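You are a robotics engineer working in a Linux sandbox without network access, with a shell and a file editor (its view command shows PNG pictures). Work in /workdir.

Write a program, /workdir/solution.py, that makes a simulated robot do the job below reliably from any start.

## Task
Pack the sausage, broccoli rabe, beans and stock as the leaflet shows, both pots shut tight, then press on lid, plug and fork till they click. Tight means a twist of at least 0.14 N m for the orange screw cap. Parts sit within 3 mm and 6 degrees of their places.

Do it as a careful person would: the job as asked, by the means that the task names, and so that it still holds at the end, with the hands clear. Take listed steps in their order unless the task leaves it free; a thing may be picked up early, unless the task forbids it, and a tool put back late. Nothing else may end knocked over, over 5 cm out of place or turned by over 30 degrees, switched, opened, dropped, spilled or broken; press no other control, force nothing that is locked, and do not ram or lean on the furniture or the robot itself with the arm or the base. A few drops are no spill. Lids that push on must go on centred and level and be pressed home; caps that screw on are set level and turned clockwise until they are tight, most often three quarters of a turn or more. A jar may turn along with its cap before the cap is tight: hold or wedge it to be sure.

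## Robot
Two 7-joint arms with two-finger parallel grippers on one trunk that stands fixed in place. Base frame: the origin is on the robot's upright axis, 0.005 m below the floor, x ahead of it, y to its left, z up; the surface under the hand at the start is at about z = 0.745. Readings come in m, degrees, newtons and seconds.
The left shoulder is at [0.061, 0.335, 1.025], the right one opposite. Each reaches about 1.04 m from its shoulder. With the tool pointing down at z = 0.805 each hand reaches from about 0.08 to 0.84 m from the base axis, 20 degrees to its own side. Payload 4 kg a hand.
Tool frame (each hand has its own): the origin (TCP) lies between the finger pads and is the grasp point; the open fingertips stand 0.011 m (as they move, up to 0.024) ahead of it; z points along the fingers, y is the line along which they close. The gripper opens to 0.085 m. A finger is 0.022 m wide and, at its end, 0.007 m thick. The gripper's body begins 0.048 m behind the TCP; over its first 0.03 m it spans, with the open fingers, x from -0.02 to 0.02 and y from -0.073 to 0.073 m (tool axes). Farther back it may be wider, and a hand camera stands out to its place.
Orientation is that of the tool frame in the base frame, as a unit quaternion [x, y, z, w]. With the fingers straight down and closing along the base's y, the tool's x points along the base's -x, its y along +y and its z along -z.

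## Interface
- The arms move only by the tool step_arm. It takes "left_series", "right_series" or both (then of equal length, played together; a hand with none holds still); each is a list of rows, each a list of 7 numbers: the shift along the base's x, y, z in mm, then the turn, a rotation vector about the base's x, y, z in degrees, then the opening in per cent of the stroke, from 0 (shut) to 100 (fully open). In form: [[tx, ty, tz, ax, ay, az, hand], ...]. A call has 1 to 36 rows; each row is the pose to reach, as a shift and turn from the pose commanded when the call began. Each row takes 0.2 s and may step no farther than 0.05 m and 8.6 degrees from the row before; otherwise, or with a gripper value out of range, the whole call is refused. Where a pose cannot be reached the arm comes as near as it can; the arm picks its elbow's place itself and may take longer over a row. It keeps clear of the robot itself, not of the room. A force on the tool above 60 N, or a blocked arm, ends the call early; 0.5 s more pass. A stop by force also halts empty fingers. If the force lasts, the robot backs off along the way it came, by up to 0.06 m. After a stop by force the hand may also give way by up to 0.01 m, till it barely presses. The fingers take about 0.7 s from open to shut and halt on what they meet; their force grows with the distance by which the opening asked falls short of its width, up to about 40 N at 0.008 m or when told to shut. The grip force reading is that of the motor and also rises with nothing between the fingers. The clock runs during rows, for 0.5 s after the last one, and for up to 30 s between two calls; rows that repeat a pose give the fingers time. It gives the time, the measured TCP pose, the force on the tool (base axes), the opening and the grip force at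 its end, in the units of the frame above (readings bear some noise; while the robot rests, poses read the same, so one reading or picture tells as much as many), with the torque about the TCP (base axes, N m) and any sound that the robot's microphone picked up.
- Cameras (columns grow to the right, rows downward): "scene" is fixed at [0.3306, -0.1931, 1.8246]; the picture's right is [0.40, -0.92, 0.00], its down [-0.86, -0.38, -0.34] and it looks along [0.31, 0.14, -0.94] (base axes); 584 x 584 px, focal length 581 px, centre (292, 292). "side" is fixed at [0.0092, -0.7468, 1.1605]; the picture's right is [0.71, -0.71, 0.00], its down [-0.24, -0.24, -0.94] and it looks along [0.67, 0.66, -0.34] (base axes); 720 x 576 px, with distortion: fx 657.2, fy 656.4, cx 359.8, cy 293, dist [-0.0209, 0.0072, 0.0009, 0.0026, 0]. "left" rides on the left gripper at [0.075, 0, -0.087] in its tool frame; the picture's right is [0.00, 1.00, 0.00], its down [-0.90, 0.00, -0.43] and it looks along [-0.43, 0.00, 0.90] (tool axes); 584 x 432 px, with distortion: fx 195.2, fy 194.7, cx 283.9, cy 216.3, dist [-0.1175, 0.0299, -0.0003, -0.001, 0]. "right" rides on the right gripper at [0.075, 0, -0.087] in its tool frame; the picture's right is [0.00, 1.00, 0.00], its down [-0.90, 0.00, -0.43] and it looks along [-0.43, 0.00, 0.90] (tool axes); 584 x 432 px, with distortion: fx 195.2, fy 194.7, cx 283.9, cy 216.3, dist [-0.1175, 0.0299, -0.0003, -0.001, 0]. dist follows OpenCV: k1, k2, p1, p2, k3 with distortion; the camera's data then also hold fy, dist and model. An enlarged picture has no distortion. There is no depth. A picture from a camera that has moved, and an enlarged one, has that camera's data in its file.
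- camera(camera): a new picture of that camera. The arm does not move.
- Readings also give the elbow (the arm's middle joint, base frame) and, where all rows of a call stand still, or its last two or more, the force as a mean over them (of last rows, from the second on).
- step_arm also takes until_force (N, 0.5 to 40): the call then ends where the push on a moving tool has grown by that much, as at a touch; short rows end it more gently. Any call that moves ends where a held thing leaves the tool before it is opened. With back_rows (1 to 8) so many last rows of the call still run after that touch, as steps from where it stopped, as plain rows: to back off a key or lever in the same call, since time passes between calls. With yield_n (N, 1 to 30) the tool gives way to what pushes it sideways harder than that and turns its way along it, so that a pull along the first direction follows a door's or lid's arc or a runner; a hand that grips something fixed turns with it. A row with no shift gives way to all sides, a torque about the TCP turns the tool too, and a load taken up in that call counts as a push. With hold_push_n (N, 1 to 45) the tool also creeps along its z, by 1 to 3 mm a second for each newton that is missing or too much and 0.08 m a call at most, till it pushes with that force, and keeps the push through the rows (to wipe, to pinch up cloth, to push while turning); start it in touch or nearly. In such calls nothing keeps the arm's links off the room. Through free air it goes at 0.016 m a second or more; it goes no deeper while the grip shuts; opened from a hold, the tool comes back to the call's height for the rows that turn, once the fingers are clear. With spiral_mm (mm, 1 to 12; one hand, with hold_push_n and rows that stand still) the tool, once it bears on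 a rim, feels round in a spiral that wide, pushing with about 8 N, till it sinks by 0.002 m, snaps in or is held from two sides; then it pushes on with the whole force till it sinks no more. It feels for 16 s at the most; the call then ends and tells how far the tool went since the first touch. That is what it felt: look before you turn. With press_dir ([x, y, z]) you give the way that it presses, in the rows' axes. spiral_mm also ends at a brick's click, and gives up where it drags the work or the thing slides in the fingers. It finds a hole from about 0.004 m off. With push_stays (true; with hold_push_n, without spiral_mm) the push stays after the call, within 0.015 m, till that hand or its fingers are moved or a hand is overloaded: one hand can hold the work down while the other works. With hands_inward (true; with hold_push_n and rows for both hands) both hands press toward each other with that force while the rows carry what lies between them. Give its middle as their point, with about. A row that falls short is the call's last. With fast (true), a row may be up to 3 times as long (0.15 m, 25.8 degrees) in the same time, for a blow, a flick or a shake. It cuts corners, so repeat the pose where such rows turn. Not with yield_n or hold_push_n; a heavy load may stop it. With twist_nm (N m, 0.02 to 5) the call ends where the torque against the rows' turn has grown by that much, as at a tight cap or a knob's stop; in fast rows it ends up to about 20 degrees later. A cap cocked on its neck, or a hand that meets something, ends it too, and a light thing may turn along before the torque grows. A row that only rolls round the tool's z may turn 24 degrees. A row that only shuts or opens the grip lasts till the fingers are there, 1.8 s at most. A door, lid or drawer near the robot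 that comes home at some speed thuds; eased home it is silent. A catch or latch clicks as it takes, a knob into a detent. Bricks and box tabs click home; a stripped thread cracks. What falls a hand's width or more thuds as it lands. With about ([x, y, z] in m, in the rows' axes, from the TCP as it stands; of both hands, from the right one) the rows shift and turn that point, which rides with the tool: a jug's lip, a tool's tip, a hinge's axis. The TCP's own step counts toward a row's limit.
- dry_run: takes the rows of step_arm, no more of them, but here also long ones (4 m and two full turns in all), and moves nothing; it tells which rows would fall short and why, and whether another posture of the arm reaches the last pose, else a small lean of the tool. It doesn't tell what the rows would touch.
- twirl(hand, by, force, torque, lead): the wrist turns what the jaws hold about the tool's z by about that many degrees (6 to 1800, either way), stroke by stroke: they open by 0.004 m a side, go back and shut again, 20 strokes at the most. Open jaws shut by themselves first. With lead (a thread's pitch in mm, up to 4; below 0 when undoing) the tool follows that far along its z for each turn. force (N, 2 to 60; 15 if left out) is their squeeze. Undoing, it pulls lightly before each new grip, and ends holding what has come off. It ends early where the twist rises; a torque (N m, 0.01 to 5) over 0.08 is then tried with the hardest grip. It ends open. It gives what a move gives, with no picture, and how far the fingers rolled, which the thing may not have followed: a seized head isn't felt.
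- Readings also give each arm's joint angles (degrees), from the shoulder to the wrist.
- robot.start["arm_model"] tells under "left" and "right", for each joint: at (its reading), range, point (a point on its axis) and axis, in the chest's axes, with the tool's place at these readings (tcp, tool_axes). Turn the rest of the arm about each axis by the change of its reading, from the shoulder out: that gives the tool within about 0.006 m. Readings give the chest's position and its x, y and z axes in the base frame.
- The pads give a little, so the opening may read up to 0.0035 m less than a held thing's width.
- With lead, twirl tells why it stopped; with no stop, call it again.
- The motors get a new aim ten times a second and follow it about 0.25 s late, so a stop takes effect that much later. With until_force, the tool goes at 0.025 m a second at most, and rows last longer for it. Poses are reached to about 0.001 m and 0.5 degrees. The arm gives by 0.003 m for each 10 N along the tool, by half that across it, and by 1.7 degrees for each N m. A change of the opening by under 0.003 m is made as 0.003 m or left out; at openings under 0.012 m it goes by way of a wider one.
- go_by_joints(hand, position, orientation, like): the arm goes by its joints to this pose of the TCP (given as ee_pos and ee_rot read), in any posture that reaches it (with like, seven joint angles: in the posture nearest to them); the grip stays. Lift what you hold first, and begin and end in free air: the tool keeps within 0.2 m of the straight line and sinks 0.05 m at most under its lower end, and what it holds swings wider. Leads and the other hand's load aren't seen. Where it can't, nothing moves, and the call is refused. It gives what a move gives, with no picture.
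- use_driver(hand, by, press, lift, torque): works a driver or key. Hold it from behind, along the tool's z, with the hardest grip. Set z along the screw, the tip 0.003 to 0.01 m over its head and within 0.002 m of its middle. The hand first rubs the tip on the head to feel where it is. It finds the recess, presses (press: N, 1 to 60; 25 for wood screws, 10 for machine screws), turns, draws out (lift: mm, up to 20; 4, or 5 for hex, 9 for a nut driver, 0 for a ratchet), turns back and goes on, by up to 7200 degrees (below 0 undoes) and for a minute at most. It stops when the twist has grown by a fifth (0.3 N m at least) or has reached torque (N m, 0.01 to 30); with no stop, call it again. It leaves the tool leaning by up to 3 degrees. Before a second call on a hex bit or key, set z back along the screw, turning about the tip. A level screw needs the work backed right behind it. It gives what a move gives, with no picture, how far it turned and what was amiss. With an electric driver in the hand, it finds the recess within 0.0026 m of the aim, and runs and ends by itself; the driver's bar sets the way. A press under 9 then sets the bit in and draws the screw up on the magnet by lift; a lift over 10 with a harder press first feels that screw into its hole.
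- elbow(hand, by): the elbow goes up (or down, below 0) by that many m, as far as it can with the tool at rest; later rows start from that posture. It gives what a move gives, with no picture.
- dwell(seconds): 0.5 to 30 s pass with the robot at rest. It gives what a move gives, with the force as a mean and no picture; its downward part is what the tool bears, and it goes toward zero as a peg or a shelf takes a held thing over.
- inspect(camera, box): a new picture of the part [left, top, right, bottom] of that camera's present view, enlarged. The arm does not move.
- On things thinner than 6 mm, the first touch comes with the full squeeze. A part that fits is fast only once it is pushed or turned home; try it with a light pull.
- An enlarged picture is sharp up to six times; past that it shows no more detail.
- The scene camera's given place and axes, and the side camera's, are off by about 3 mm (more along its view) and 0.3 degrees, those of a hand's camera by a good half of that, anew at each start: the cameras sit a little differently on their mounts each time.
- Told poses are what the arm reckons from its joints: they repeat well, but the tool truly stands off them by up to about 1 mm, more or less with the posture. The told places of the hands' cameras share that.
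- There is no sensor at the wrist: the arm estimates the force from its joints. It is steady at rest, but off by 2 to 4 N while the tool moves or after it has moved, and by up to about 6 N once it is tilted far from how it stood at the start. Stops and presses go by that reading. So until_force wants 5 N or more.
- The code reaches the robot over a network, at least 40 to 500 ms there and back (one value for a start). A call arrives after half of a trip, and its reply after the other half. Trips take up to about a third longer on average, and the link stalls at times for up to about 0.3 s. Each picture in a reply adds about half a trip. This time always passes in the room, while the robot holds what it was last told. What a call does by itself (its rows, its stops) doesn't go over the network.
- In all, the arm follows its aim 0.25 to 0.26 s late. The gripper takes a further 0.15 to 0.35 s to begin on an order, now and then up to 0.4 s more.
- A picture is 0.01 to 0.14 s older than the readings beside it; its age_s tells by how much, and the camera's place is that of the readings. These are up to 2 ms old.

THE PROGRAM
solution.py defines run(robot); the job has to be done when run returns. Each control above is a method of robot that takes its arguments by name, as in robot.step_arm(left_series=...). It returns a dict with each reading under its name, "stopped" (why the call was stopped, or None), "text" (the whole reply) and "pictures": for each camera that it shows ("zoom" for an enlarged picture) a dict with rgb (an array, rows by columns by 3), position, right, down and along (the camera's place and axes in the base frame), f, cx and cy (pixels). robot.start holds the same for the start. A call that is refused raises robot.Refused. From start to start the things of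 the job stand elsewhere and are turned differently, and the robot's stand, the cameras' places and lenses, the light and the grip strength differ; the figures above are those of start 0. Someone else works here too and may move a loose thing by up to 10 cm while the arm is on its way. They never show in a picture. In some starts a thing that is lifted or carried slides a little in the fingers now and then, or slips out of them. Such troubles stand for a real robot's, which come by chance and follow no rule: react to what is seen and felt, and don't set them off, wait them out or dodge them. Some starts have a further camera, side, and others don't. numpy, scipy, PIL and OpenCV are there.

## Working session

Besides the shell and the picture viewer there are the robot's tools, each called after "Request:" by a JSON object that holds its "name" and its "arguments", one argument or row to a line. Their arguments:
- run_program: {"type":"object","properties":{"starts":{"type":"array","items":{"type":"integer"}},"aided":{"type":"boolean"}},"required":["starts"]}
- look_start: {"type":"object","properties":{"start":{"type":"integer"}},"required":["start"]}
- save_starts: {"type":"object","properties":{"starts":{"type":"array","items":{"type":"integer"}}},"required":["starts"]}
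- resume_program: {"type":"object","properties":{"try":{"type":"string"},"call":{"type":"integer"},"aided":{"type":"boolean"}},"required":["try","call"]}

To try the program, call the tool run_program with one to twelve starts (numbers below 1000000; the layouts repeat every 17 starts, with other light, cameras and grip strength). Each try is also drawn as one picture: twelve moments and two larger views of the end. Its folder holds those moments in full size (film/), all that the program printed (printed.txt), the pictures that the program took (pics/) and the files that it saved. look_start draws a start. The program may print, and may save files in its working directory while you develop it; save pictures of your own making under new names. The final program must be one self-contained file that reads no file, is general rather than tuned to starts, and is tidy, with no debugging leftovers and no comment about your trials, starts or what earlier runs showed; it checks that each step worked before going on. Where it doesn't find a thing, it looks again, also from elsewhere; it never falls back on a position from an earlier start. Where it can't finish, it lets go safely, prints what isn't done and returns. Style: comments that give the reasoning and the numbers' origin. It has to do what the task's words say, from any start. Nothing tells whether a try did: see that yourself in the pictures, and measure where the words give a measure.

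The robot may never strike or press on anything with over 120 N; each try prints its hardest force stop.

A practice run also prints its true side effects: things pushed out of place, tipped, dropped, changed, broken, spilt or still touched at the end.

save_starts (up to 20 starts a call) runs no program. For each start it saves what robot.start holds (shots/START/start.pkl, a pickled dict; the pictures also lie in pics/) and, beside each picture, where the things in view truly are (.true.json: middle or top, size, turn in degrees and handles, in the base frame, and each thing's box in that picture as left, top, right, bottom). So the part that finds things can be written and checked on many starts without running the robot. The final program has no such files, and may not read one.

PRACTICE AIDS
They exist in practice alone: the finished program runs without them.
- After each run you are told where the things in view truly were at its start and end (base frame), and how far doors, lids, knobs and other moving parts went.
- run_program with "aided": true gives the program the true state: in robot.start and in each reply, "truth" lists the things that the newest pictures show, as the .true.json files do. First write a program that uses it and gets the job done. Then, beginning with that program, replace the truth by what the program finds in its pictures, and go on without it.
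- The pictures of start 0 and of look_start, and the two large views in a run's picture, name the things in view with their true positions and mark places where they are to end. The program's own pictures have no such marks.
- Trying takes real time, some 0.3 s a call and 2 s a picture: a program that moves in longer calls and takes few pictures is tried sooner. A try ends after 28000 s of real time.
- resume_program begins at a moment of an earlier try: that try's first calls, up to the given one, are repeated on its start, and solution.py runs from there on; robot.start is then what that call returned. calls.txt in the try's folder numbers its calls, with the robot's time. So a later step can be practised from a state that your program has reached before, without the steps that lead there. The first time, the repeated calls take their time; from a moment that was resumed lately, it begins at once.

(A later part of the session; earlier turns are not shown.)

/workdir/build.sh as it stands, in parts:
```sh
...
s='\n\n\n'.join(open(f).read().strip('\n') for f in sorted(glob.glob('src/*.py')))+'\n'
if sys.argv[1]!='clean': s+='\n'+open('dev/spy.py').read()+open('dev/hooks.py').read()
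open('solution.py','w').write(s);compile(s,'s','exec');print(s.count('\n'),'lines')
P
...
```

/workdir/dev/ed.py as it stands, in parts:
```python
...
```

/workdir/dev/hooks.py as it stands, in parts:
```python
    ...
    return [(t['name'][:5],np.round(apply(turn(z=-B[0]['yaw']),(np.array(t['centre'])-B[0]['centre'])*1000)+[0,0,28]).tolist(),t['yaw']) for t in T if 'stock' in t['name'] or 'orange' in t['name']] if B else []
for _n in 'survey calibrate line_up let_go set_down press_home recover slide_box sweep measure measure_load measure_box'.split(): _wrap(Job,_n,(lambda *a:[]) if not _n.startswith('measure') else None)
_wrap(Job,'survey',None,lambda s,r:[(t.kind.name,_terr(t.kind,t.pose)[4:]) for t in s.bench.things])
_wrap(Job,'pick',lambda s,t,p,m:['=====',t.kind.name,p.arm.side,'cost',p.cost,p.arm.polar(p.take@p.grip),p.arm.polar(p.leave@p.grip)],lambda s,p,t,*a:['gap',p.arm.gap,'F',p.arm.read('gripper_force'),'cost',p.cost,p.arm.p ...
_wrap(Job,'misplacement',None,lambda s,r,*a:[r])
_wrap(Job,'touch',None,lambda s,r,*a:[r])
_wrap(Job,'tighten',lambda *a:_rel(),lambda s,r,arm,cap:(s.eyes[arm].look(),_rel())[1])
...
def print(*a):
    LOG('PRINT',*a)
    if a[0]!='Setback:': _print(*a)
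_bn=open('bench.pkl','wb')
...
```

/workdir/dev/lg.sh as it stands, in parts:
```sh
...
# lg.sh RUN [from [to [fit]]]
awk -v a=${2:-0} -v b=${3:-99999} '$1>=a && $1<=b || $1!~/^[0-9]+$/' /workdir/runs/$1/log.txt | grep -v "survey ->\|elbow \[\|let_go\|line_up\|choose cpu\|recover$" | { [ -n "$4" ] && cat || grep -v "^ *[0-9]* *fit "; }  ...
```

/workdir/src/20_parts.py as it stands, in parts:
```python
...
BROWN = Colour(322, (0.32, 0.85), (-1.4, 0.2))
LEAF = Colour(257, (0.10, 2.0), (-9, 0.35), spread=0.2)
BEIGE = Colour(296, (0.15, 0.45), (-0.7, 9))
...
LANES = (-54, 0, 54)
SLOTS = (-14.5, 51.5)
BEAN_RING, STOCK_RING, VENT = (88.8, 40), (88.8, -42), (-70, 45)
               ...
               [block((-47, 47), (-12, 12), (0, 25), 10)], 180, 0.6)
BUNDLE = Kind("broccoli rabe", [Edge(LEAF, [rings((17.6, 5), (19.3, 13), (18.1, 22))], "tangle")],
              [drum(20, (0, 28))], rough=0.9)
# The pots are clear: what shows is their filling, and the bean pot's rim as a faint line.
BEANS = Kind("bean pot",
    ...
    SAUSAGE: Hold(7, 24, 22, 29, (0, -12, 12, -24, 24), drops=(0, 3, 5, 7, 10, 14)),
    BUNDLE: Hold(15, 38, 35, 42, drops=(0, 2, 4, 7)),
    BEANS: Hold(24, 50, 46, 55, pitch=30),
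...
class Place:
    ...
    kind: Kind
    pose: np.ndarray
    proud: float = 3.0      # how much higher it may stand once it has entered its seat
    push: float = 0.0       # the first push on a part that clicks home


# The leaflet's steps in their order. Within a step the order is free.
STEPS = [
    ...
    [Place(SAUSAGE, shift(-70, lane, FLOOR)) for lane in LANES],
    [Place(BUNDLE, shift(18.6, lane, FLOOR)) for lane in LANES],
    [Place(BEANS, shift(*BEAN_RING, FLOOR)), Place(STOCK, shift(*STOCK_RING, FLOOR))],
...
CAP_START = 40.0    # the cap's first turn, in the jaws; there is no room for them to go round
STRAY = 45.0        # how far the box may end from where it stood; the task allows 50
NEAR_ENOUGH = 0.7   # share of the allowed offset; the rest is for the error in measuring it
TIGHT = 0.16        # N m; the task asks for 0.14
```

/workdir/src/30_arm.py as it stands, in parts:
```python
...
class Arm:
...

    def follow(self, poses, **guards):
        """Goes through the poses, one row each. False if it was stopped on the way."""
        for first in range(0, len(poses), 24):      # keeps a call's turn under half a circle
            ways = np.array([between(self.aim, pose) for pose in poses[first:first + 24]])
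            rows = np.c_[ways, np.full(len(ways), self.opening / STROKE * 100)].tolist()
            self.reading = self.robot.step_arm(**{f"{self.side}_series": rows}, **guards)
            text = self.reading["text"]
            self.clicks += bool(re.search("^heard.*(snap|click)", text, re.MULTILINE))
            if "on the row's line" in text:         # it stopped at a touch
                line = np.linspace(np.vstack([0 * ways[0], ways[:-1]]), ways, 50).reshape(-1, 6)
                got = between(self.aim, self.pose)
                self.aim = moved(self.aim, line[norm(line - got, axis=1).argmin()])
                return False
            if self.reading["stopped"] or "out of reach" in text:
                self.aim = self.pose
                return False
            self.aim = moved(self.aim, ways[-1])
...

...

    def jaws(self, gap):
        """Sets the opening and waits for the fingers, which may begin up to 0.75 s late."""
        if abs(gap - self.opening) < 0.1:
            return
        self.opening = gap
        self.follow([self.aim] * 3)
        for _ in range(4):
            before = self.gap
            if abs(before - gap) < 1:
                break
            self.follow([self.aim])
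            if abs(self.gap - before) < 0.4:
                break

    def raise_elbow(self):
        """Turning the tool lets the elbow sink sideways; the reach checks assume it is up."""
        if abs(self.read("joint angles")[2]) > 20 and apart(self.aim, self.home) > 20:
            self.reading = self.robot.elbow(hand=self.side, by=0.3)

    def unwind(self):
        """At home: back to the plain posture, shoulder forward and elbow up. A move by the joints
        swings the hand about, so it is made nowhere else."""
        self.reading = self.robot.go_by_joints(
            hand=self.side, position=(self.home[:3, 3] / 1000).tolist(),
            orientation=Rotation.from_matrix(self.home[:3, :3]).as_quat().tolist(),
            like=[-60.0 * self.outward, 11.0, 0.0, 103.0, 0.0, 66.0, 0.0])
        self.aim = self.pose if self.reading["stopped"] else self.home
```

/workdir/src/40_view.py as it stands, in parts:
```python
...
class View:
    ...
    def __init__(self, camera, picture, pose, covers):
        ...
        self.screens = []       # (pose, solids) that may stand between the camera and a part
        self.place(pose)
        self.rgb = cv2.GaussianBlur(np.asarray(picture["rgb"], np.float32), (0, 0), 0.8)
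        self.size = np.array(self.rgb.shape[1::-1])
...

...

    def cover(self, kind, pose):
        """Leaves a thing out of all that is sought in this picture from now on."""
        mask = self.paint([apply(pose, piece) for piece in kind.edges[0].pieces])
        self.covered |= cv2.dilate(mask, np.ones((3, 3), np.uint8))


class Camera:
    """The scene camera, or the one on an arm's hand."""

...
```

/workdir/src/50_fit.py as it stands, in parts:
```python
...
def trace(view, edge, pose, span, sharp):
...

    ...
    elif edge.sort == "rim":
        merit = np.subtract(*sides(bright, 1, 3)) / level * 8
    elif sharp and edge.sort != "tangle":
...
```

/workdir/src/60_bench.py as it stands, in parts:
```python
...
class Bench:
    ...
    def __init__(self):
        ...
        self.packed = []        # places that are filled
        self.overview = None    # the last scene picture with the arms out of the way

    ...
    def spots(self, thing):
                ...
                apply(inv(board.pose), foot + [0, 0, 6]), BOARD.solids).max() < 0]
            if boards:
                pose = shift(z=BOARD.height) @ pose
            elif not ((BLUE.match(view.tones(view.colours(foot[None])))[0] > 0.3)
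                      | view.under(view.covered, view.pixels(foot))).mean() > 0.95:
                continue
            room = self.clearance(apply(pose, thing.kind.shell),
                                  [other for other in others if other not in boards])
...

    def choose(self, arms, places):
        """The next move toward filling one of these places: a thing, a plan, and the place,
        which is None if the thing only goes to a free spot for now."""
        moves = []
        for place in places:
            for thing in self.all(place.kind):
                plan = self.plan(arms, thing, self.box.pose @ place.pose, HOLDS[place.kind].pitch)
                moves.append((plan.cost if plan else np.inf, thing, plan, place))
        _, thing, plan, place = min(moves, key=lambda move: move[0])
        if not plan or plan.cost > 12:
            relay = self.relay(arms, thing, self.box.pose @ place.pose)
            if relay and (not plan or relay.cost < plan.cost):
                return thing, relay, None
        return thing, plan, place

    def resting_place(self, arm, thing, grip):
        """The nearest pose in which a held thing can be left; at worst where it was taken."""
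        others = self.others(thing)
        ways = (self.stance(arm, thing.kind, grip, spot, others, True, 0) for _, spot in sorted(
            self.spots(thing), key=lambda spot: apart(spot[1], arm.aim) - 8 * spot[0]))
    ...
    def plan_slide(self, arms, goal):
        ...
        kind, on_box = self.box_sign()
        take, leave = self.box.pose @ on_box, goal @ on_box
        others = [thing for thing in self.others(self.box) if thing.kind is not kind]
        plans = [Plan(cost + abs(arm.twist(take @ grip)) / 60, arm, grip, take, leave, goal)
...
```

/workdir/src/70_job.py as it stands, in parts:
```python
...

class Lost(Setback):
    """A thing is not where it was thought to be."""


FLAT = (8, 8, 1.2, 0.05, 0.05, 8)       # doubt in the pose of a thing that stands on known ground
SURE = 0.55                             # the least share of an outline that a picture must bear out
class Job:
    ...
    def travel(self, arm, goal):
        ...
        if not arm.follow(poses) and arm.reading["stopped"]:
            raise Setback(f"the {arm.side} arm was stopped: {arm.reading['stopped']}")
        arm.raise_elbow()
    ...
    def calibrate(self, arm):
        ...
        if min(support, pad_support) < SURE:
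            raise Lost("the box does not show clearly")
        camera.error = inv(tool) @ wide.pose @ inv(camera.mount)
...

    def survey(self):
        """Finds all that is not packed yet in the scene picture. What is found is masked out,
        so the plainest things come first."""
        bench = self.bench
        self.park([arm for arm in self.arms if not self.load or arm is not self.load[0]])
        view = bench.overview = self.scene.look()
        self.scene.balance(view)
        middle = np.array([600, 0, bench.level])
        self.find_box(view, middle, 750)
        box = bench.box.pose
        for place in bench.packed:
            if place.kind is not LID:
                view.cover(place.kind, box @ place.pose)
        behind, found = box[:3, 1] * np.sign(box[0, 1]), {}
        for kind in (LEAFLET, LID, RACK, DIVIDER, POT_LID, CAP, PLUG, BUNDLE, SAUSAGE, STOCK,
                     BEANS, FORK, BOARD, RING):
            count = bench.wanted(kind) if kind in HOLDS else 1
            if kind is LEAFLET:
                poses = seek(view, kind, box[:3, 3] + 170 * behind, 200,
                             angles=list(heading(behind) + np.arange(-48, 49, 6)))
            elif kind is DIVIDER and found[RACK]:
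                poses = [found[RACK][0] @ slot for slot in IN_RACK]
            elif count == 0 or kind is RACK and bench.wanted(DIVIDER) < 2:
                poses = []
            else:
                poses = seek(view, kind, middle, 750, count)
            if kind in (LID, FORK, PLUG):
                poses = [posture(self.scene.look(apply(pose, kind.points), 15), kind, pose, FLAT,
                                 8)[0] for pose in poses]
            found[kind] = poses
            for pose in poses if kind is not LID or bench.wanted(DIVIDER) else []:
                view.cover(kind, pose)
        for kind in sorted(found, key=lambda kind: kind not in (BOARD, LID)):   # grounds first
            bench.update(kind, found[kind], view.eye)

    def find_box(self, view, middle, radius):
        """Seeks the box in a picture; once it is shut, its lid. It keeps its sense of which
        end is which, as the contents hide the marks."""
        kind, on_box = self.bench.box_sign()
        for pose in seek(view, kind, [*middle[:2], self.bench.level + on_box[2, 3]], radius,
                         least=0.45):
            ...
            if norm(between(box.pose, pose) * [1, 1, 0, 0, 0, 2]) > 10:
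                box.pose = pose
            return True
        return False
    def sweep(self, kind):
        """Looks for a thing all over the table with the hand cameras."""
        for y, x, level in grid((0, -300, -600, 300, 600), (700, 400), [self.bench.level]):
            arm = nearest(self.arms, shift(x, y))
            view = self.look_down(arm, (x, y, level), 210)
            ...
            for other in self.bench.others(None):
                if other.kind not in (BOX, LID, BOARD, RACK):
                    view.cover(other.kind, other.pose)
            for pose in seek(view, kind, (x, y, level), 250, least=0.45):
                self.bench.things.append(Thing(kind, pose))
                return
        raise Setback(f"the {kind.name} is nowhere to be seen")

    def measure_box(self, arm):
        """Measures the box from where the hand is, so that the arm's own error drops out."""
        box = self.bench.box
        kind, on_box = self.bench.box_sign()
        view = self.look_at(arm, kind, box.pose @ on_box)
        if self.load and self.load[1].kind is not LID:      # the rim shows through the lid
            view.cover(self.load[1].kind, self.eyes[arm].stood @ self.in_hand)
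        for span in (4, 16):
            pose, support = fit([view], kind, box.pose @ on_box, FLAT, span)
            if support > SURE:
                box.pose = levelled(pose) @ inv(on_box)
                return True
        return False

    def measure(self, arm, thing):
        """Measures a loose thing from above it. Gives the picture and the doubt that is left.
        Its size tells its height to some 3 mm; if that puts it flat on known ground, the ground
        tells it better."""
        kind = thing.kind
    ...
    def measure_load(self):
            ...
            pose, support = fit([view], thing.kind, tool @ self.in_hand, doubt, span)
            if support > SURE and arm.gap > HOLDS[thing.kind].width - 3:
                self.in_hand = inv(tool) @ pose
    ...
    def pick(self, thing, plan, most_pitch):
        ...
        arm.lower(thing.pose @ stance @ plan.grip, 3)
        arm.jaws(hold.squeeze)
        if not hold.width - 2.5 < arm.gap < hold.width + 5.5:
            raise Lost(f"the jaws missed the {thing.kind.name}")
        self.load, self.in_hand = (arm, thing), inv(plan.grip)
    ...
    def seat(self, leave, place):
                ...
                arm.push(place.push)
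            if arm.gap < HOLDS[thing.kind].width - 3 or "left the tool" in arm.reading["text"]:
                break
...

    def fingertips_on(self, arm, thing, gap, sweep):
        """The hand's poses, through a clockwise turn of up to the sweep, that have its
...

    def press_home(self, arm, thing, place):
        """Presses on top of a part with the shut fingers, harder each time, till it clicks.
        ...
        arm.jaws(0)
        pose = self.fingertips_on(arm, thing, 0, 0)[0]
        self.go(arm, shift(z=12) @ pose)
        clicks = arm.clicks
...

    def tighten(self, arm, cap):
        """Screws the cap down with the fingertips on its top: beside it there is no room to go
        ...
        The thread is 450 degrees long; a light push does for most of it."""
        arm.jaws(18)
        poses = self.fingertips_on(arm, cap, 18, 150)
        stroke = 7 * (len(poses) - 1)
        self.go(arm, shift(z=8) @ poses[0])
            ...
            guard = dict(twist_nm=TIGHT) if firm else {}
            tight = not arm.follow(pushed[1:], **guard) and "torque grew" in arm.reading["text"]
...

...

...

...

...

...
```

View /tmp/s.png

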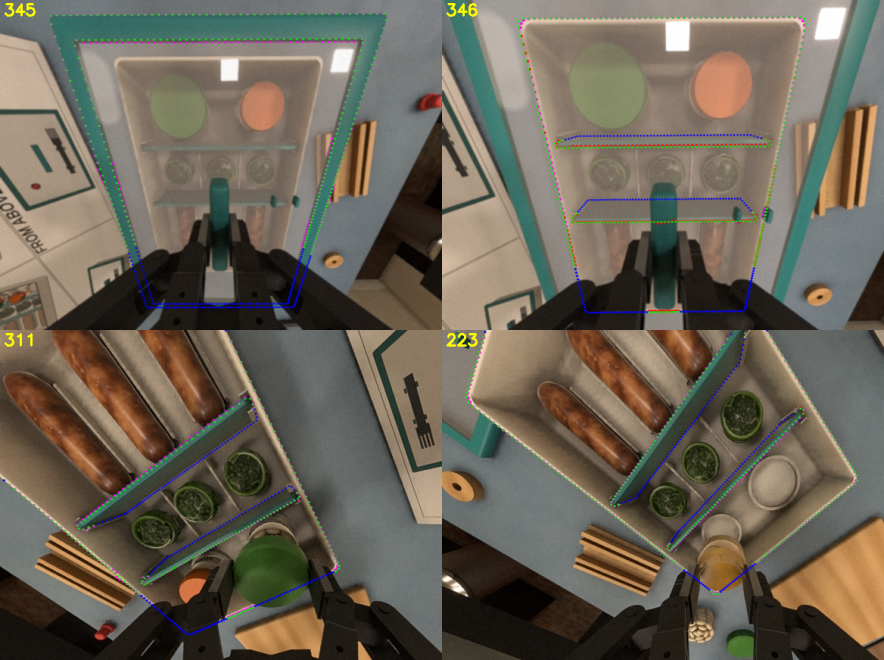

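```bash
cd /workdir && python - <<'E'
import sys;sys.path.insert(0,'dev')
from rf import *
for d in sorted(glob.glob('runs/019*')+glob.glob('runs/020*')):
    R=Run(d);X=[];O=[]
    for n,(fn,e) in R.E.items():
        T=e['truth'] or [];B=[t for t in T if t['name']=='supper box']
        if B: X+=[S.apply(S.inv(tpose(S,B[0])),np.array(t['centre'])*1000) for t in T if t['name']=='divider']
    X=np.array(X);X=X[abs(X[:,1])<9]
    for r in R.F:
        if r['kind']=='box' and r['screens'] and r['sup']>.55:
            v=R.view(r['n'],r);o=[]
            for ed in S.DIVIDED_BOX.edges[1:]:
                p,out,off,m=S.trace(v,ed,r['pose'],2.5,True);l=S.apply(S.inv(r['pose']),p);ox=(out@r['pose'][:3,:3])[:,0]
                for k in([(l[:,0]<-120),(l[:,0]>120)] if ed.sort=='rim' else [l[:,2]>45]):
                    k=k&(m>.3)&(abs(l[:,1])<70);o.append(np.median(off[k]/ox[k]) if k.sum()>8 else np.nan)
            O.append(o+[S.apply(S.inv(r['pose']),v.eye)[0],r['sup']*10])
    if len(X): print(d,X[X[:,0]<0].mean(0),X[X[:,0]>0].mean(0))
    if '7' in d or 't3' in d: print(np.array(O))
E
```

```text
runs/019_start2 [-14.3  -0.2  29.4] [53.3  0.5 29.5]
[]
runs/019_start7 [-14.3   0.1  28.4] [53.2  0.7 28.5]
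[]
runs/020_start0 [-15.3   0.5  28. ] [52.7  0.7 27.9]
runs/020_start2 [-15.1  -0.1  28.4] [52.4  0.6 28.5]
runs/020_start3 [-14.9  -1.   28.3] [52.2 -0.3 28.2]
[[   0.     nan    nan    nan -144.1    6.4]
 [  -0.1    nan    nan    nan -133.1    8.6]
 [   nan    nan   -0.9    0.2    1.     7.7]
 [  -0.1   -0.    -0.7    0.7  -34.4    8.9]
 [   0.3   -0.    -0.5    1.    68.3    8. ]
 [   0.1    nan   -0.3    nan  -50.4    9.5]
 [   0.1    nan   -0.5    0.7  -51.7    9.5]
 [   0.     nan   -0.5    0.8  -35.8    8.8]
 [   0.     nan   -0.6    0.7  -35.8    8.7]
 [   0.     nan   -0.2    1.2  -35.3    8.7]
 [   0.     nan   -0.1    1.4  -35.6    7.7]
 [   nan    0.    -0.1    1.2   80.6    7.8]
 [   0.     nan   -0.2    1.1  -35.     8.1]]
runs/020_start7 [-14.9  -0.7  28.4] [53.3 -0.5 28.5]
[[   nan    nan   -0.1    1.1    6.5    7. ]
 [  -0.     nan    nan    nan -125.8    8. ]
 [   nan    nan   -1.2    0.1    3.6    7.8]
 [   0.1    0.1   -0.4    1.2  -33.3    8. ]
 [   nan   -0.    -0.     1.2   83.7    7.8]
 [   0.1    nan   -0.1    nan  -39.6    9.3]
 [   0.3    0.1   -0.3    1.    34.5    7.9]
 [   nan    nan   -1.1    0.1   21.4    7.4]
 [   nan    nan   -0.1    1.1   12.6    7.5]
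 [   nan   -1.1   -1.1    0.1   20.7    6.7]
 [   nan    0.    -0.2    1.1   22.4    7.4]]
```

```bash
cd /workdir && python - <<'E'
import sys;sys.path.insert(0,'dev')
from ed import *
sub('20','LEAF = Colour(257, (0.10, 2.0)','LEAF = Colour(257, (0.19, 2.0)')
sub('20','''BUNDLE = Kind("broccoli rabe", [Edge(LEAF, [rings((17.6, 5), (19.3, 13), (18.1, 22))], "tangle")],
              [drum(20, (0, 28))], rough=0.9)''','''BUNDLE = Kind("broccoli rabe",
              [Edge(LEAF, [rings((18.7, 4.8), (19.9, 13.6), (17.6, 23.4))], "tangle")],
              [drum(20, (0, 28))], rough=0.8)''')
sub('20','SLOTS = (-14.5, 51.5)','SLOTS = (-14.9, 52.6)')
sub('20','shift(18.6, lane','shift(18.8, lane')
sub('20','NEAR_ENOUGH = 0.7 ','NEAR_ENOUGH = 0.8 ')
sub('20','BUNDLE: Hold(15, 38, 35, 42','BUNDLE: Hold(15, 37.5, 35, 42')
fn('30','follow','''
    def follow(self, poses, **guards):
        """Goes through the poses, one row each. False if it was stopped on the way."""
        for first in range(0, len(poses), 24):      # keeps a call's turn under half a circle
            some = poses[first:first + 24]
            rows = [[*map(float, between(self.aim, pose)), float(self.opening / STROKE * 100)]
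                    for pose in some]
            self.reading = self.robot.step_arm(**{f"{self.side}_series": rows}, **guards)
            text = self.reading["text"]
            self.clicks += bool(re.search("^heard.*(snap|click)", text, re.MULTILINE))
            if self.reading["stopped"] or "out of reach" in text:
                self.aim = self.pose
                return False
            self.aim = some[-1]
        return True
''')
fn('30','jaws','''
    def jaws(self, gap):
        """Sets the opening and waits for the fingers, which may begin up to 0.75 s late."""
        if abs(gap - self.opening) < 0.1:
            return
        self.opening = gap
        self.follow([self.aim] * 3)
        for _ in range(4):
            before = self.gap
            if abs(before - gap) < 1 and self.read("gripper_force") < 3:
                break
            self.follow([self.aim])
            if abs(self.gap - before) < 0.4:
                break

    def grip(self, hold):
        """Shuts the jaws on a part no harder than it needs: a bundle is up to 2 mm narrower one
        way than another. The jaws make no step under 3 mm, so each new try starts from open."""
        for tighter in (0, 1.2, 2.4) if hold.squeeze else (0,):
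            if tighter:
                self.jaws(hold.free)
            self.jaws(hold.squeeze - tighter)
            if self.read("gripper_force") > 3.5:
                break
        return hold.width - 3 < self.gap < hold.width + 5.5 and self.read("gripper_force") > 3.5
''')
sub('40','''        self.place(pose)
        self.rgb''','''        self.contrast = 1.0     # what is left of it where the picture is taken through the lid
        self.place(pose)
        self.rgb''')
sub('50','/ level * 8','/ level * 8 / view.contrast')
sub('60','''    pose: np.ndarray

    @property
    def lying''','''    pose: np.ndarray
    clicked: bool = False
    corrections: int = 0    # how often it was to be set right in its place

    @property
    def lying''')
sub('60','''        self.overview = None ''','''        self.ghosts = []        # what the scene camera showed and a close look did not
        self.overview = None ''')
fn('60','update','''
    def in_box(self, thing):
        x, y, _ = apply(inv(self.box.pose), thing.pose[:3, 3])
        return thing.kind is not BOX and abs(x) < 126 and abs(y) < 88

    def move_box(self, pose):
        """Takes in the box's new pose; what lies in it or on it has gone along."""
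        change = pose @ inv(self.box.pose)
        for thing in [self.box, *filter(self.in_box, self.things)]:
            thing.pose = change @ thing.pose

    def add(self, kind, pose, eye):
        """Takes in a thing seen from afar. If it stands on something, it is nearer along the line
        of sight than it seemed."""
        thing, sight = Thing(kind, pose), eye - pose[:3, 3]
        if kind in HOLDS and kind not in (LID, DIVIDER):
            rise = np.mean(self.ground(thing)) - self.level
            thing.pose = shift(*sight * rise / sight[2]) @ pose
        self.things.append(thing)

    def lose(self, thing, how):
        """Forgets where a thing is, and gives the setback to raise."""
        self.things.remove(thing)
        self.ghosts.append(thing)
        return Setback(f"the {thing.kind.name} {how}")

    def misfit(self, thing, place):
        """How far a part is from a place, as a share of the task's 3 mm and 6 degrees. A sausage
        may roll 2.3 mm to a rail whatever is done, so that counts for less."""
        off = between(place.pose, inv(self.box.pose) @ thing.pose @ min(
            symmetries(thing.kind, False)[1][:360 // (thing.kind.period or 15)],
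            key=lambda spin: -(thing.pose @ spin)[:3, 0] @ (self.box.pose @ place.pose)[:3, 0]))
        off *= [1, 0.7, 1, 0, 1, 1] if thing.kind is SAUSAGE else [1] * 5 + [thing.kind.period > 0]
        return max(norm(off[:2]) / 3, norm(off[3:]) / 6, (off[2] - place.proud) / 3)
''')
fn('60','resting_place','')
fn('60','choose','''
    def choose(self, arms, places):
        """The next move toward filling one of these places: a thing, a plan, and the place,
        which is None if the thing only goes to a free spot for now. A part that lies astray in
        the box goes first, as it is in the others' way."""
        pairs = [(thing, place) for place in places for thing in self.all(place.kind)]
        moves = []
        for thing, place in [pair for pair in pairs if self.in_box(pair[0])] or pairs:
            goal = self.box.pose @ place.pose
            plan = self.plan(arms, thing, goal, HOLDS[place.kind].pitch)
            cost = (plan.cost if plan else 100) + self.in_box(thing) * apart(thing.pose, goal)
            moves.append((cost, thing, plan, place))
        _, thing, plan, place = min(moves, key=lambda move: move[0])
        if not plan or plan.cost > 12 and not self.in_box(thing):
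            relay = self.relay(arms, thing, self.box.pose @ place.pose)
            if relay and (not plan or relay.cost < plan.cost):
                return thing, relay, None
        return thing, plan, place
''')
sub('60','''            if boards:
                pose = shift(z=BOARD.height) @ pose
            elif not ((BLUE.match(view.tones(view.colours(foot[None])))[0] > 0.3)
                      | view.under(view.covered, view.pixels(foot))).mean() > 0.95:
                continue
''','''            if boards:
                pose, foot = shift(z=BOARD.height) @ pose, foot + [0, 0, BOARD.height]
            bare = (WOOD if boards else BLUE).match(view.tones(view.colours(foot[None])))[0] > 0.3
            if (bare | view.under(view.covered, view.pixels(foot))).mean() < 0.95:
                continue
''')
# ---- job
import re
f='src/70_job.py';s=open(f).read()
s=s.replace('''class Lost(Setback):
    """A thing is not where it was thought to be."""


''','').replace('raise Lost(','raise Setback(');open(f,'w').write(s)
sub('70','raise Setback(f"the {kind.name} is not where it was seen")','raise self.bench.lose(thing, "is not where it was seen")')
sub('70','raise Setback(f"the {thing.kind.name} has been moved")','raise bench.lose(thing, "has been moved")')
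fn('70','survey','''
    def survey(self):
        """Finds all that is not packed yet in the scene picture. What is found is masked out,
        so the plainest things come first. The box's walls hide what lies in it."""
        bench = self.bench
        self.park(self.arms)
        view = bench.overview = self.scene.look()
        self.scene.balance(view)
        self.find_box(view, (600, 0), 750)
        bench.things = [thing for thing in bench.things
                        if thing.kind in (BOX, RACK, LEAFLET) or bench.in_box(thing)
                        or likeness(view, thing.kind, thing.pose) > 0.5]
        for thing in bench.others(bench.box):
            view.cover(thing.kind, thing.pose)
        for kind in (LEAFLET, LID, DIVIDER, POT_LID, CAP, PLUG, BUNDLE, SAUSAGE, STOCK, BEANS,
                     FORK, BOARD, RING):
            count = (bench.wanted(kind) if kind in HOLDS else 1) - len(bench.all(kind))
            for pose in self.spot(view, kind, count) if count > 0 else []:
                if kind in (LID, FORK, PLUG):
                    close = self.scene.look(apply(pose, kind.points), 15)
                    pose = posture(close, kind, pose, FLAT, 8)[0]
                bench.add(kind, pose, view.eye)
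                view.cover(kind, pose)

    def spot(self, view, kind, count):
        """Where the scene picture shows so many things of a kind. What a close look has twice
        failed to bear out is passed over."""
        bench, box = self.bench, self.bench.box.pose
        middle = np.array([600, 0, bench.level])
        if kind is LEAFLET:
            behind = box[:3, 1] * np.sign(box[0, 1])
            return seek(view, kind, box[:3, 3] + 170 * behind, 200,
                        angles=list(heading(behind) + np.arange(-48, 49, 6)))
        for rack in seek(view, RACK, middle, 750) if kind is DIVIDER and count == 2 else []:
            bench.things = [thing for thing in bench.things if thing.kind is not RACK]
            bench.add(RACK, rack, view.eye)
            return [rack @ slot for slot in IN_RACK]
        ghosts = [ghost.pose for ghost in bench.ghosts if ghost.kind is kind]
        return [pose for pose in seek(view, kind, middle, 750, count + len(ghosts) // 2)
                if sum(apart(pose, ghost) < 15 for ghost in ghosts) < 2][:count]
''')
fn('40','cover','''
    def cover(self, kind, pose):
        """Leaves a thing out of all that is sought in this picture from now on, unless other
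        things may lie on it."""
        if kind not in (BOX, BOARD, LID, RACK):
            mask = self.paint([apply(pose, piece) for piece in kind.edges[0].pieces])
            self.covered |= cv2.dilate(mask, np.ones((3, 3), np.uint8))
''')
sub('70','''                if other.kind not in (BOX, LID, BOARD, RACK):
                    view.cover(other.kind, other.pose)
            for pose in seek(view, kind, (x, y, level), 250, least=0.45):
                self.bench.things.append(Thing(kind, pose))
''','''                view.cover(other.kind, other.pose)
            for pose in seek(view, kind, (x, y, level), 250, least=0.45):
                self.bench.add(kind, pose, view.eye)
''')
sub('70','''        """Looks for a thing all over the table with the hand cameras."""
        for y, x, level in grid((0, -300, -600, 300, 600), (700, 400), [self.bench.level]):
''','''        """Looks for a thing with the hand cameras: in the box, then all over the table."""
        stations = [box.pose[[1, 0, 2], 3] for box in self.bench.all(BOX)]
        for y, x, level in [*stations, *grid((0, -300, 300, -600, 600), (400, 700),
                                             [self.bench.level])]:
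''')
sub('70','''> 10:
                box.pose = pose''','''> 10:
                self.bench.move_box(pose)''')
fn('70','measure_box','''
    def measure_box(self, arm):
        """Measures the box from where the hand is, so that the arm's own error drops out."""
        box = self.bench.box
        kind, on_box = self.bench.box_sign()
        view = self.look_at(arm, kind, box.pose @ on_box)
        if self.load:
            view.cover(self.load[1].kind, self.eyes[arm].stood @ self.in_hand)
        for lid in self.bench.all(LID):     # the rim shows through it, at half the contrast
            if self.bench.in_box(lid) or self.load == (arm, lid):
                kind, view.contrast = BOX, 0.45
        for span in (4, 16):
            pose, support = fit([view], kind, box.pose @ on_box, FLAT, span)
            if support > SURE:
                self.bench.move_box(levelled(pose) @ inv(on_box))
                return True
        return False
''')
fn('70','misplacement','''
    def check(self, arm, thing, place):
        """Measures a part that was left in its place, and the box, which may have been nudged.
        The box lid hides the box."""
        if thing.kind is not LID:
            self.measure_box(arm)
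        goal = self.bench.box.pose @ place.pose
        view = self.look_at(arm, thing.kind, goal, 10)
        doubt = (6, 6, 3, 3, 3, 6) if place.push or place.kind is CAP else (6, 6, 0.7, 0.1, 0.1, 6)
        for doubt, span in ((doubt, 8), ((12, 12, 8, 0.1, 10, 15), 16)):
            thing.pose, support = fit([view], thing.kind, goal, doubt, span)
            if support > SURE:
                return
        if not thing.clicked:
            raise self.bench.lose(thing, "does not show in its place")
''')
sub('70','''        arm.jaws(hold.squeeze)
        if not hold.width - 2.5 < arm.gap < hold.width + 5.5:
''','''        if not arm.grip(hold):
''')
fn('70','fingertips_on','''
    def fingertips_on(self, thing, gap, sweep):
        """An arm and its poses, through a clockwise turn of up to the sweep, that have its
        fingertips on top of a thing. It leans as little as its reach allows."""
        top = shift(*apply(thing.pose, [HOLDS[thing.kind].shifts[0], 0, thing.kind.height]))
        others, ways = self.bench.others(thing), []
        for arm, pitch in itertools.product(self.arms, (0, -10, -20, -30, -40)):
            poses = np.array([top @ turn(z=arm.polar(top)[0] + twist) @ turn(y=pitch) @ DOWN
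                              @ shift(PAD_HALF if pitch else 0, 0, -tip_ahead(gap))
                              for twist in range(140, -141, -7)])
            free = [ok and self.bench.room(shift(z=-3) @ pose, gap, others) > 0.5
                    for ok, pose in zip(arm.reaches(poses, 20), poses)]
            for first in np.flatnonzero(free):
                run = poses[first:first + [*free[first:first + sweep // 7 + 1], 0].index(0)]
                swing = arm.twist(run[len(run) // 2]) - (0 if sweep else arm.twist(arm.aim))
                if len(run) > sweep // 25:
                    ways.append((abs(pitch) - len(run) + abs(swing) / 60
                                 + 5 * (apart(arm.aim, top) > 100), arm, run))
        if not ways:
            raise Setback(f"the fingertips can't get on top of the {thing.kind.name}")
        return min(ways, key=lambda way: way[0])[1:]
''')
sub('70','def press_home(self, arm, thing, place):','def press_home(self, arm, pose, thing, place):')
sub('70','''        pose = self.fingertips_on(arm, thing, 0, 0)[0]
''','')
sub('70','def tighten(self, arm, cap):','def tighten(self, arm, poses):')
sub('70','''        arm.jaws(18)
        poses = self.fingertips_on(arm, cap, 18, 150)
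''','''        arm.jaws(ON_CAP)
''')
sub('20','STRAY = 45.0','ON_CAP = 18.0       # the opening at which both fingertips stand on the cap\'s top\nSTRAY = 45.0')
fn('70','fill','''
    def fill(self, thing, plan, place):
        """Puts one part in its place and looks how it sits."""
        arm = plan.arm
        plan = self.pick(thing, plan, HOLDS[thing.kind].pitch)
        leave = self.line_up(plan, place)
        clicks = arm.clicks
        self.seat(leave, place)
        if thing.kind is CAP:       # start the thread while the jaws keep the cap level
            arm.follow([shift(z=-2) @ arm.aim @ self.in_hand @ turn(z=-angle) @ inv(self.in_hand)
                        for angle in np.linspace(0, CAP_START, 8)])
        self.let_go()
        thing.clicked = place.push > 0 and arm.clicks > clicks
        self.check(arm, thing, place)

    def fasten(self, thing, place):
        """Screws or presses home a part that sits in its place, and ticks the place off."""
        if thing.kind is CAP or place.push and not thing.clicked:
            arm, poses = self.fingertips_on(thing, *(ON_CAP, 150) if thing.kind is CAP else (0, 0))
            if apart(arm.aim, poses[0]) > 100:      # a hand that was away looks first
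                self.go(arm, arm.within_reach(shift(z=HOVER) @ poses[len(poses) // 2]))
                return self.check(arm, thing, place)
            if thing.kind is CAP:
                self.tighten(arm, poses)
            else:
                self.press_home(arm, poses[0], thing, place)
        self.bench.things.remove(thing)
        self.bench.packed.append(place)
''')
sub('70','bench.box.pose = levelled(arm.pose @ inv(on_box @ plan.grip))','bench.move_box(levelled(arm.pose @ inv(on_box @ plan.grip)))')
sub('70','arm, hold = plan.arm, HOLDS[kind]','arm, hold = plan.arm, HOLDS[LID if kind is LID else BOX]')
sub('60','''        take, leave = self.box.pose @ on_box, goal @ on_box
''','''        kind = LID if kind is LID else BOX
        take, leave = self.box.pose @ on_box, goal @ on_box
''')
sub('70','''                if arm.gap < HOLDS[thing.kind].squeeze + 0.9:
                    self.load = None
            if self.load:
                self.set_down(self.bench.resting_place(arm, thing, inv(self.in_hand)))''','''                if not arm.holds(HOLDS[thing.kind]):
                    self.load = None
            if self.load:
                self.set_down(thing.pose)''')
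sub('70','"""After a setback: nothing in the hands, and the hands up."""','"""After a setback: a load goes back to where it was taken, and the hands go up."""')
sub('70','if support > SURE and arm.gap > HOLDS[thing.kind].width - 3:','if support > SURE and arm.holds(HOLDS[thing.kind]):')
sub('70','if arm.gap < HOLDS[thing.kind].width - 3 or "left the tool" in arm.reading["text"]:','if not arm.holds(HOLDS[thing.kind]):')
sub('30','''        return hold.width - 3 < self.gap < hold.width + 5.5 and self.read("gripper_force") > 3.5
''','''        return self.holds(hold)

    def holds(self, hold):
        return max(hold.width - 3, 1) < self.gap < hold.width + 5.5 and self.read("gripper_force") > 2
''')
fn('70','advance','''
    def advance(self, step):
        """One move toward filling the places of a step; true once all are filled. Taking a part
        out of the box again is delicate, so each try at that leaves less for measuring error."""
        bench = self.bench
        places = [place for place in step if place not in bench.packed]
        if not places:
            return True
        for place in places:
            for thing in filter(bench.in_box, bench.all(place.kind)):
                allowed = NEAR_ENOUGH + 0.1 * min(thing.corrections, 3)
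                if thing.clicked or bench.misfit(thing, place) < allowed:
                    self.fasten(thing, place)
                    return False
        if not any(bench.all(place.kind) for place in places):
            self.sweep(places[0].kind)
        thing, plan, place = bench.choose(self.arms, places)
        thing.corrections += bench.in_box(thing)
        if (not plan or step is STEPS[1]) and (goal := bench.handier(self.arms)) is not None:
            self.box_home = bench.box.pose if self.box_home is None else self.box_home
            self.slide_box(goal)
        elif not plan:
            raise Setback(f"no grip gets the {thing.kind.name} to its place")
        elif place:
            self.fill(thing, plan, place)
        elif any(apart(arm.aim, arm.home) > 20 for arm in self.arms):
            self.survey()           # a free spot is chosen from a fresh picture only
        else:
            self.set_down(self.pick(thing, plan, 100).leave)
            thing.pose = plan.goal
        return False
''')
sub('dev/hooks.py',"_wrap(Job,'misplacement',None,lambda s,r,*a:[r])","_wrap(Job,'check',None,lambda s,r,arm,t,p:[s.bench.misfit(t,p),between(p.pose,inv(s.bench.box.pose)@t.pose)])")
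sub('dev/hooks.py',"'survey calibrate line_up","'fill survey calibrate line_up")
sub('dev/hooks.py',"_wrap(Job,'touch'","_wrap(Job,'seat',lambda s,l,p:_rel() if p.kind is CAP else [])\n_wrap(Job,'touch'")
sub('dev/lg.sh','let_go\\|','let_go\\|fill$\\|seat$\\|')
E
cat > dev/sum.py <<'E'
"""sum.py RUNPREFIX: one line per start"""
import sys,glob,re
for d in sorted(glob.glob('/workdir/runs/%s*'%sys.argv[1]),key=lambda d:int(d.split('start')[1])):
    o=[]
    for l in open(d+'/log.txt'):
        t=l.split()[0] if l.split() else ''
        if m:=re.search(r'===== (\w\w\w).* (left|right) cost ([\d.]+)',l): o.append('%s/%s%.0f'%(m[1],m[2][0],float(m[3])))
        elif m:=re.search(r'check -> ([\d.]+)',l): o.append('=%.1f'%float(m[1]))
        elif m:=re.search(r'PRINT (.*)',l): o.append('[%s %s]'%(t,m[1].replace('Setback: ','').replace('the ','')[:70]))
        elif 'slide_box' in l: o.append('SLIDE')
        elif 'set_down' in l: o.append('>')
        elif 'snap' in l: o.append('*')
        elif 'heard' in l: o.append('(%s %s)'%(t,re.search(r"heard: ([^']*)",l)[1]))
        elif ' press ' in l: o.append('p')
        elif 'torque grew' in l: o.append('T')
        elif ' sweep' in l: o.append('SWEEP')
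        elif 'CRASH' in l: o.append('CRASH '+''.join(open(d+'/log.txt').readlines()[-7:]))
        elif 'step_arm' in l and ('reach' in l or 'blocked' in l or 'left the' in l or 'force' in l): o.append('(%s %s)'%(t,re.search('reach|blocked|left the|force',l)[0]))
    s=' '.join(o).replace(' =','=').replace(' *','*');s=re.sub(r'(\[\d+ ([^\]]*)\])( \[\d+ \2\])+',r'\1+',s)
    print(d.split('start')[1],'(L%d)'%(int(d.split('start')[1])%17),s)
E
./build.sh dev
```

```text
1910 lines
```

Request:
{"name": "run_program", "arguments": {
  "starts": [0,2,3,7],
  "aided": true
}}

```text
start 0: the program ran to its end; ended at 723 s after 273 calls; force stops 0; side effects: none; picture: runs/021_start0/film.png
truly, at the start (base frame, m): supper box middle [0.692, -0.08, 0.773], turned -100.0 degrees; divider middle [0.549, 0.041, 0.773], turned -12.0 degrees; divider middle [0.588, 0.033, 0.773], turned -12.0 degrees; browned sausage middle [0.505, -0.4, 0.758], turned 122.0 degrees; broccoli rabe bundle middle [0.789, -0.318, 0.763], turned -110.0 degrees; browned sausage middle [0.48, -0.261, 0.758], turned -158.0 degrees; broccoli rabe bundle middle [0.576, -0.307, 0.771], turned -67.0 degrees; browned sausage middle [0.76, -0.256, 0.77], turned 173.0 degrees; broccoli rabe bundle middle [0.764, -0.436, 0.764], turned 152.0 degrees; white bean pot middle [0.534, -0.101, 0.763], turned -109.0 degrees; chicken stock pot middle [0.49, -0.181, 0.767], turned -43.0 degrees; green pot lid middle [0.497, -0.307, 0.753], turned -100.0 degrees; orange screw cap middle [0.45, -0.377, 0.753], turned -98.0 degrees; box lid middle [0.778, 0.177, 0.762], turned -10.0 degrees; vent plug middle [0.489, 0.036, 0.755], turned -122.0 degrees; travel fork middle [0.555, 0.33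, 0.752], turned -86.0 degrees
truly, at the end (base frame, m): supper box middle [0.692, -0.08, 0.773], turned -100.0 degrees; divider middle [0.682, -0.132, 0.772], turned -100.0 degrees; divider middle [0.695, -0.065, 0.772], turned -100.0 degrees; browned sausage middle [0.652, -0.002, 0.762], turned -100.0 degrees; broccoli rabe bundle middle [0.739, -0.108, 0.763], turned -79.0 degrees; browned sausage middle [0.704, -0.011, 0.762], turned -100.0 degrees; broccoli rabe bundle middle [0.635, -0.089, 0.763], turned -36.0 degrees; browned sausage middle [0.759, -0.02, 0.762], turned -100.0 degrees; broccoli rabe bundle middle [0.688, -0.098, 0.763], turned -134.0 degrees; white bean pot middle [0.534, -0.101, 0.763], turned -109.0 degrees; chicken stock pot middle [0.49, -0.181, 0.767], turned -43.0 degrees; green pot lid middle [0.497, -0.307, 0.753], turned -100.0 degrees; orange screw cap middle [0.45, -0.377, 0.753], turned -98.0 degrees; box lid middle [0.778, 0.177, 0.762], turned -10.0 degrees; vent plug middle [0.489, 0.036, 0.755], turned -122.0 degrees; travel fork middle [0.555, 0.33, 0.752], turned -86.0 degrees
Not done: broccoli rabe, bean pot, stock pot, green lid, orange cap, box lid, plug, fork

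start 2: the program ran to its end; ended at 256 s after 108 calls; force stops 0; side effects: none; picture: runs/021_start2/film.png
truly, at the start (base frame, m): supper box middle [0.558, 0.132, 0.769], turned -83.0 degrees; divider middle [0.369, 0.15, 0.769], turned 17.0 degrees; divider middle [0.407, 0.161, 0.769], turned 17.0 degrees; browned sausage middle [0.57, -0.097, 0.766], turned -71.0 degrees; broccoli rabe bundle middle [0.626, -0.215, 0.767], turned 145.0 degrees; browned sausage middle [0.651, -0.059, 0.766], turned 103.0 degrees; broccoli rabe bundle middle [0.407, -0.286, 0.755], turned 139.0 degrees; browned sausage middle [0.755, -0.106, 0.762], turned 31.0 degrees; broccoli rabe bundle middle [0.471, -0.078, 0.755], turned 6.0 degrees; white bean pot middle [0.343, -0.072, 0.759], turned 155.0 degrees; chicken stock pot middle [0.418, 0.008, 0.763], turned -87.0 degrees; green pot lid middle [0.406, -0.159, 0.749], turned -113.0 degrees; orange screw cap middle [0.433, -0.241, 0.749], turned -65.0 degrees; box lid middle [0.498, 0.385, 0.758], turned 14.0 degrees; vent plug middle [0.321, 0.323, 0.751], turned -130.0 degrees; travel fork middle [0.284, 0.416, 0.748], turned 116.0 degrees
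truly, at the end (base frame, m): supper box middle [0.558, 0.132, 0.769], turned -83.0 degrees; divider middle [0.369, 0.15, 0.769], turned 17.0 degrees; divider middle [0.407, 0.161, 0.769], turned 17.0 degrees; browned sausage middle [0.57, -0.097, 0.766], turned -71.0 degrees; broccoli rabe bundle middle [0.626, -0.215, 0.767], turned 145.0 degrees; browned sausage middle [0.651, -0.059, 0.766], turned 103.0 degrees; broccoli rabe bundle middle [0.407, -0.286, 0.755], turned 139.0 degrees; browned sausage middle [0.755, -0.106, 0.762], turned 31.0 degrees; broccoli rabe bundle middle [0.471, -0.078, 0.755], turned 6.0 degrees; white bean pot middle [0.343, -0.072, 0.759], turned 155.0 degrees; chicken stock pot middle [0.418, 0.008, 0.763], turned -87.0 degrees; green pot lid middle [0.406, -0.159, 0.749], turned -113.0 degrees; orange screw cap middle [0.433, -0.241, 0.749], turned -65.0 degrees; box lid middle [0.498, 0.385, 0.758], turned 14.0 degrees; vent plug middle [0.321, 0.323, 0.751], turned -130.0 degrees; travel fork middle [0.284, 0.416, 0.748], turned 116.0 degrees
Not done: divider, divider, sausage, sausage, sausage, broccoli rabe, broccoli rabe, broccoli rabe, bean pot, stock pot, green lid, orange cap, box lid, plug, fork

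start 3: the program ran to its end; ended at 574 s after 267 calls; force stops 0; side effects: none; picture: runs/021_start3/film.png
truly, at the start (base frame, m): supper box middle [0.607, 0.002, 0.773], turned -94.0 degrees; divider middle [0.419, 0.044, 0.773], turned -9.0 degrees; divider middle [0.459, 0.038, 0.773], turned -9.0 degrees; browned sausage middle [0.405, -0.342, 0.758], turned 127.0 degrees; broccoli rabe bundle middle [0.406, -0.199, 0.763], turned 54.0 degrees; browned sausage middle [0.545, -0.193, 0.77], turned 150.0 degrees; broccoli rabe bundle middle [0.707, -0.29, 0.759], turned -146.0 degrees; browned sausage middle [0.627, -0.255, 0.77], turned -90.0 degrees; broccoli rabe bundle middle [0.485, -0.291, 0.771], turned -90.0 degrees; white bean pot middle [0.35, -0.102, 0.763], turned 7.0 degrees; chicken stock pot middle [0.458, -0.101, 0.767], turned 158.0 degrees; green pot lid middle [0.361, -0.183, 0.753], turned -110.0 degrees; orange screw cap middle [0.391, -0.382, 0.753], turned -115.0 degrees; box lid middle [0.557, 0.281, 0.762], turned 89.0 degrees; vent plug middle [0.38, 0.38, 0.755], turned 131.0 degrees; travel fork middle [0.387, 0.281, 0.752], turned 80.0 degrees
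truly, at the end (base frame, m): supper box middle [0.607, 0.002, 0.773], turned -94.0 degrees; divider middle [0.605, -0.051, 0.772], turned -94.0 degrees; divider middle [0.609, 0.017, 0.772], turned 86.0 degrees; browned sausage middle [0.613, 0.072, 0.762], turned -94.0 degrees; broccoli rabe bundle middle [0.406, -0.199, 0.763], turned 54.0 degrees; browned sausage middle [0.559, 0.076, 0.762], turned -94.0 degrees; broccoli rabe bundle middle [0.707, -0.29, 0.759], turned -146.0 degrees; browned sausage middle [0.643, -0.105, 0.793], turned -85.0 degrees; broccoli rabe bundle middle [0.485, -0.291, 0.771], turned -90.0 degrees; white bean pot middle [0.35, -0.102, 0.763], turned 7.0 degrees; chicken stock pot middle [0.458, -0.101, 0.767], turned 158.0 degrees; green pot lid middle [0.361, -0.183, 0.753], turned -110.0 degrees; orange screw cap middle [0.391, -0.382, 0.753], turned -115.0 degrees; box lid middle [0.557, 0.281, 0.762], turned 89.0 degrees; vent plug middle [0.38, 0.38, 0.755], turned 131.0 degrees; travel fork middle [0.387, 0.281, 0.752], turned 80.0 degrees
Not done: sausage, broccoli rabe, broccoli rabe, broccoli rabe, bean pot, stock pot, green lid, orange cap, box lid, plug, fork

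start 7: the program ran to its end; ended at 296 s after 150 calls; force stops 0; side effects: none; picture: runs/021_start7/film.png
truly, at the start (base frame, m): supper box middle [0.664, 0.083, 0.768], turned -96.0 degrees; divider middle [0.471, 0.076, 0.768], turned 9.0 degrees; divider middle [0.511, 0.082, 0.768], turned 9.0 degrees; browned sausage middle [0.552, -0.162, 0.765], turned 79.0 degrees; broccoli rabe bundle middle [0.657, -0.23, 0.766], turned 72.0 degrees; browned sausage middle [0.64, -0.13, 0.765], turned -163.0 degrees; broccoli rabe bundle middle [0.367, -0.281, 0.754], turned 30.0 degrees; browned sausage middle [0.723, -0.223, 0.765], turned 82.0 degrees; broccoli rabe bundle middle [0.789, -0.261, 0.754], turned 177.0 degrees; white bean pot middle [0.472, -0.07, 0.758], turned 2.0 degrees; chicken stock pot middle [0.391, -0.157, 0.762], turned -109.0 degrees; green pot lid middle [0.472, -0.162, 0.748], turned -96.0 degrees; orange screw cap middle [0.393, -0.324, 0.748], turned -138.0 degrees; box lid middle [0.658, 0.323, 0.757], turned -6.0 degrees; vent plug middle [0.404, 0.013, 0.75], turned 159.0 degrees; travel fork middle [0.566, 0.466, 0.747], turned 1.0 degrees
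truly, at the end (base frame, m): supper box middle [0.664, 0.083, 0.768], turned -96.0 degrees; divider middle [0.471, 0.076, 0.768], turned 9.0 degrees; divider middle [0.511, 0.082, 0.768], turned 9.0 degrees; browned sausage middle [0.552, -0.162, 0.765], turned 79.0 degrees; broccoli rabe bundle middle [0.657, -0.23, 0.766], turned 72.0 degrees; browned sausage middle [0.64, -0.13, 0.765], turned -163.0 degrees; broccoli rabe bundle middle [0.367, -0.281, 0.754], turned 30.0 degrees; browned sausage middle [0.723, -0.223, 0.765], turned 82.0 degrees; broccoli rabe bundle middle [0.789, -0.261, 0.754], turned 177.0 degrees; white bean pot middle [0.472, -0.07, 0.758], turned 2.0 degrees; chicken stock pot middle [0.391, -0.157, 0.762], turned -109.0 degrees; green pot lid middle [0.472, -0.162, 0.748], turned -96.0 degrees; orange screw cap middle [0.393, -0.324, 0.748], turned -138.0 degrees; box lid middle [0.658, 0.323, 0.757], turned -6.0 degrees; vent plug middle [0.404, 0.013, 0.75], turned 159.0 degrees; travel fork middle [0.566, 0.466, 0.747], turned 1.0 degrees
Not done: divider, divider, sausage, sausage, sausage, broccoli rabe, broccoli rabe, broccoli rabe, bean pot, stock pot, green lid, orange cap, box lid, plug, fork
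```

```bash
cd /workdir && python dev/sum.py 021
```

```text
0 (L0) div/r2=0.3 div/r4=0.6 sau/r7=0.2 sau/r14 [202 something is in way of fingers at sausage] sau/r14 [228 something is in way of fingers at sausage] sau/r14=0.0 sau/r26=0.3 bro/r3=0.8 bro/r8=0.2 bro/r5=2.9 bro/r15=0.1 bro/r15=1.7 [476 no grip gets broccoli rabe to its place]+ [506 Not done: broccoli rabe, bean pot, stock pot, green lid, orange cap, b]
2 (L2) div/l1 [84 divider is not where it was seen] div/l1 [108 jaws missed divider] div/l1 [136 jaws missed divider] div/l1 [164 jaws missed divider] div/l1 [179 divider is not where it was seen] div/l1 [192 divider is not where it was seen] div/l1 [205 divider is not where it was seen] div/l1 [218 divider is not where it was seen] div/l2 [235 divider is not where it was seen] div/l1 [251 divider is not where it was seen] [256 Not done: divider, divider, sausage, sausage, sausage, broccoli rabe, ]
3 (L3) div/r1=0.2 div/l2=0.2 sau/l5 [181 sausage is not where it was seen] sau/l4 [196 sausage is not where it was seen] sau/r6 (229 left the) [229 right arm was stopped: stopped in row 12 (right hand): held thing left] sau/r18 [251 sausage is not where it was seen] sau/r18 [273 sausage is not where it was seen] sau/r7=0.1 sau/r16=0.2 SWEEP sau/r14 [396 sausage is not where it was seen] SWEEP sau/r14 [433 sausage is not where it was seen] sau/r8 [458 sausage is not where it was seen] SWEEP sau/r14 [502 sausage is not where it was seen] SWEEP sau/r14 [540 sausage is not where it was seen] sau/l6 [556 sausage is not where it was seen] sau/l6 [568 sausage is not where it was seen] [574 Not done: sausage, broccoli rabe, broccoli rabe, broccoli rabe, bean p]
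7 (L7) div/l1 [79 divider is not where it was seen] div/l1 [91 divider is not where it was seen] div/l2 [114 jaws missed divider] div/l2 [140 jaws missed divider] div/l2 [166 jaws missed divider] div/l2 [190 jaws missed divider] div/l2 [214 jaws missed divider] div/l2 [238 jaws missed divider] div/l2 [264 jaws missed divider] div/l2 [288 jaws missed divider] [296 Not done: divider, divider, sausage, sausage, sausage, broccoli rabe, ]
```

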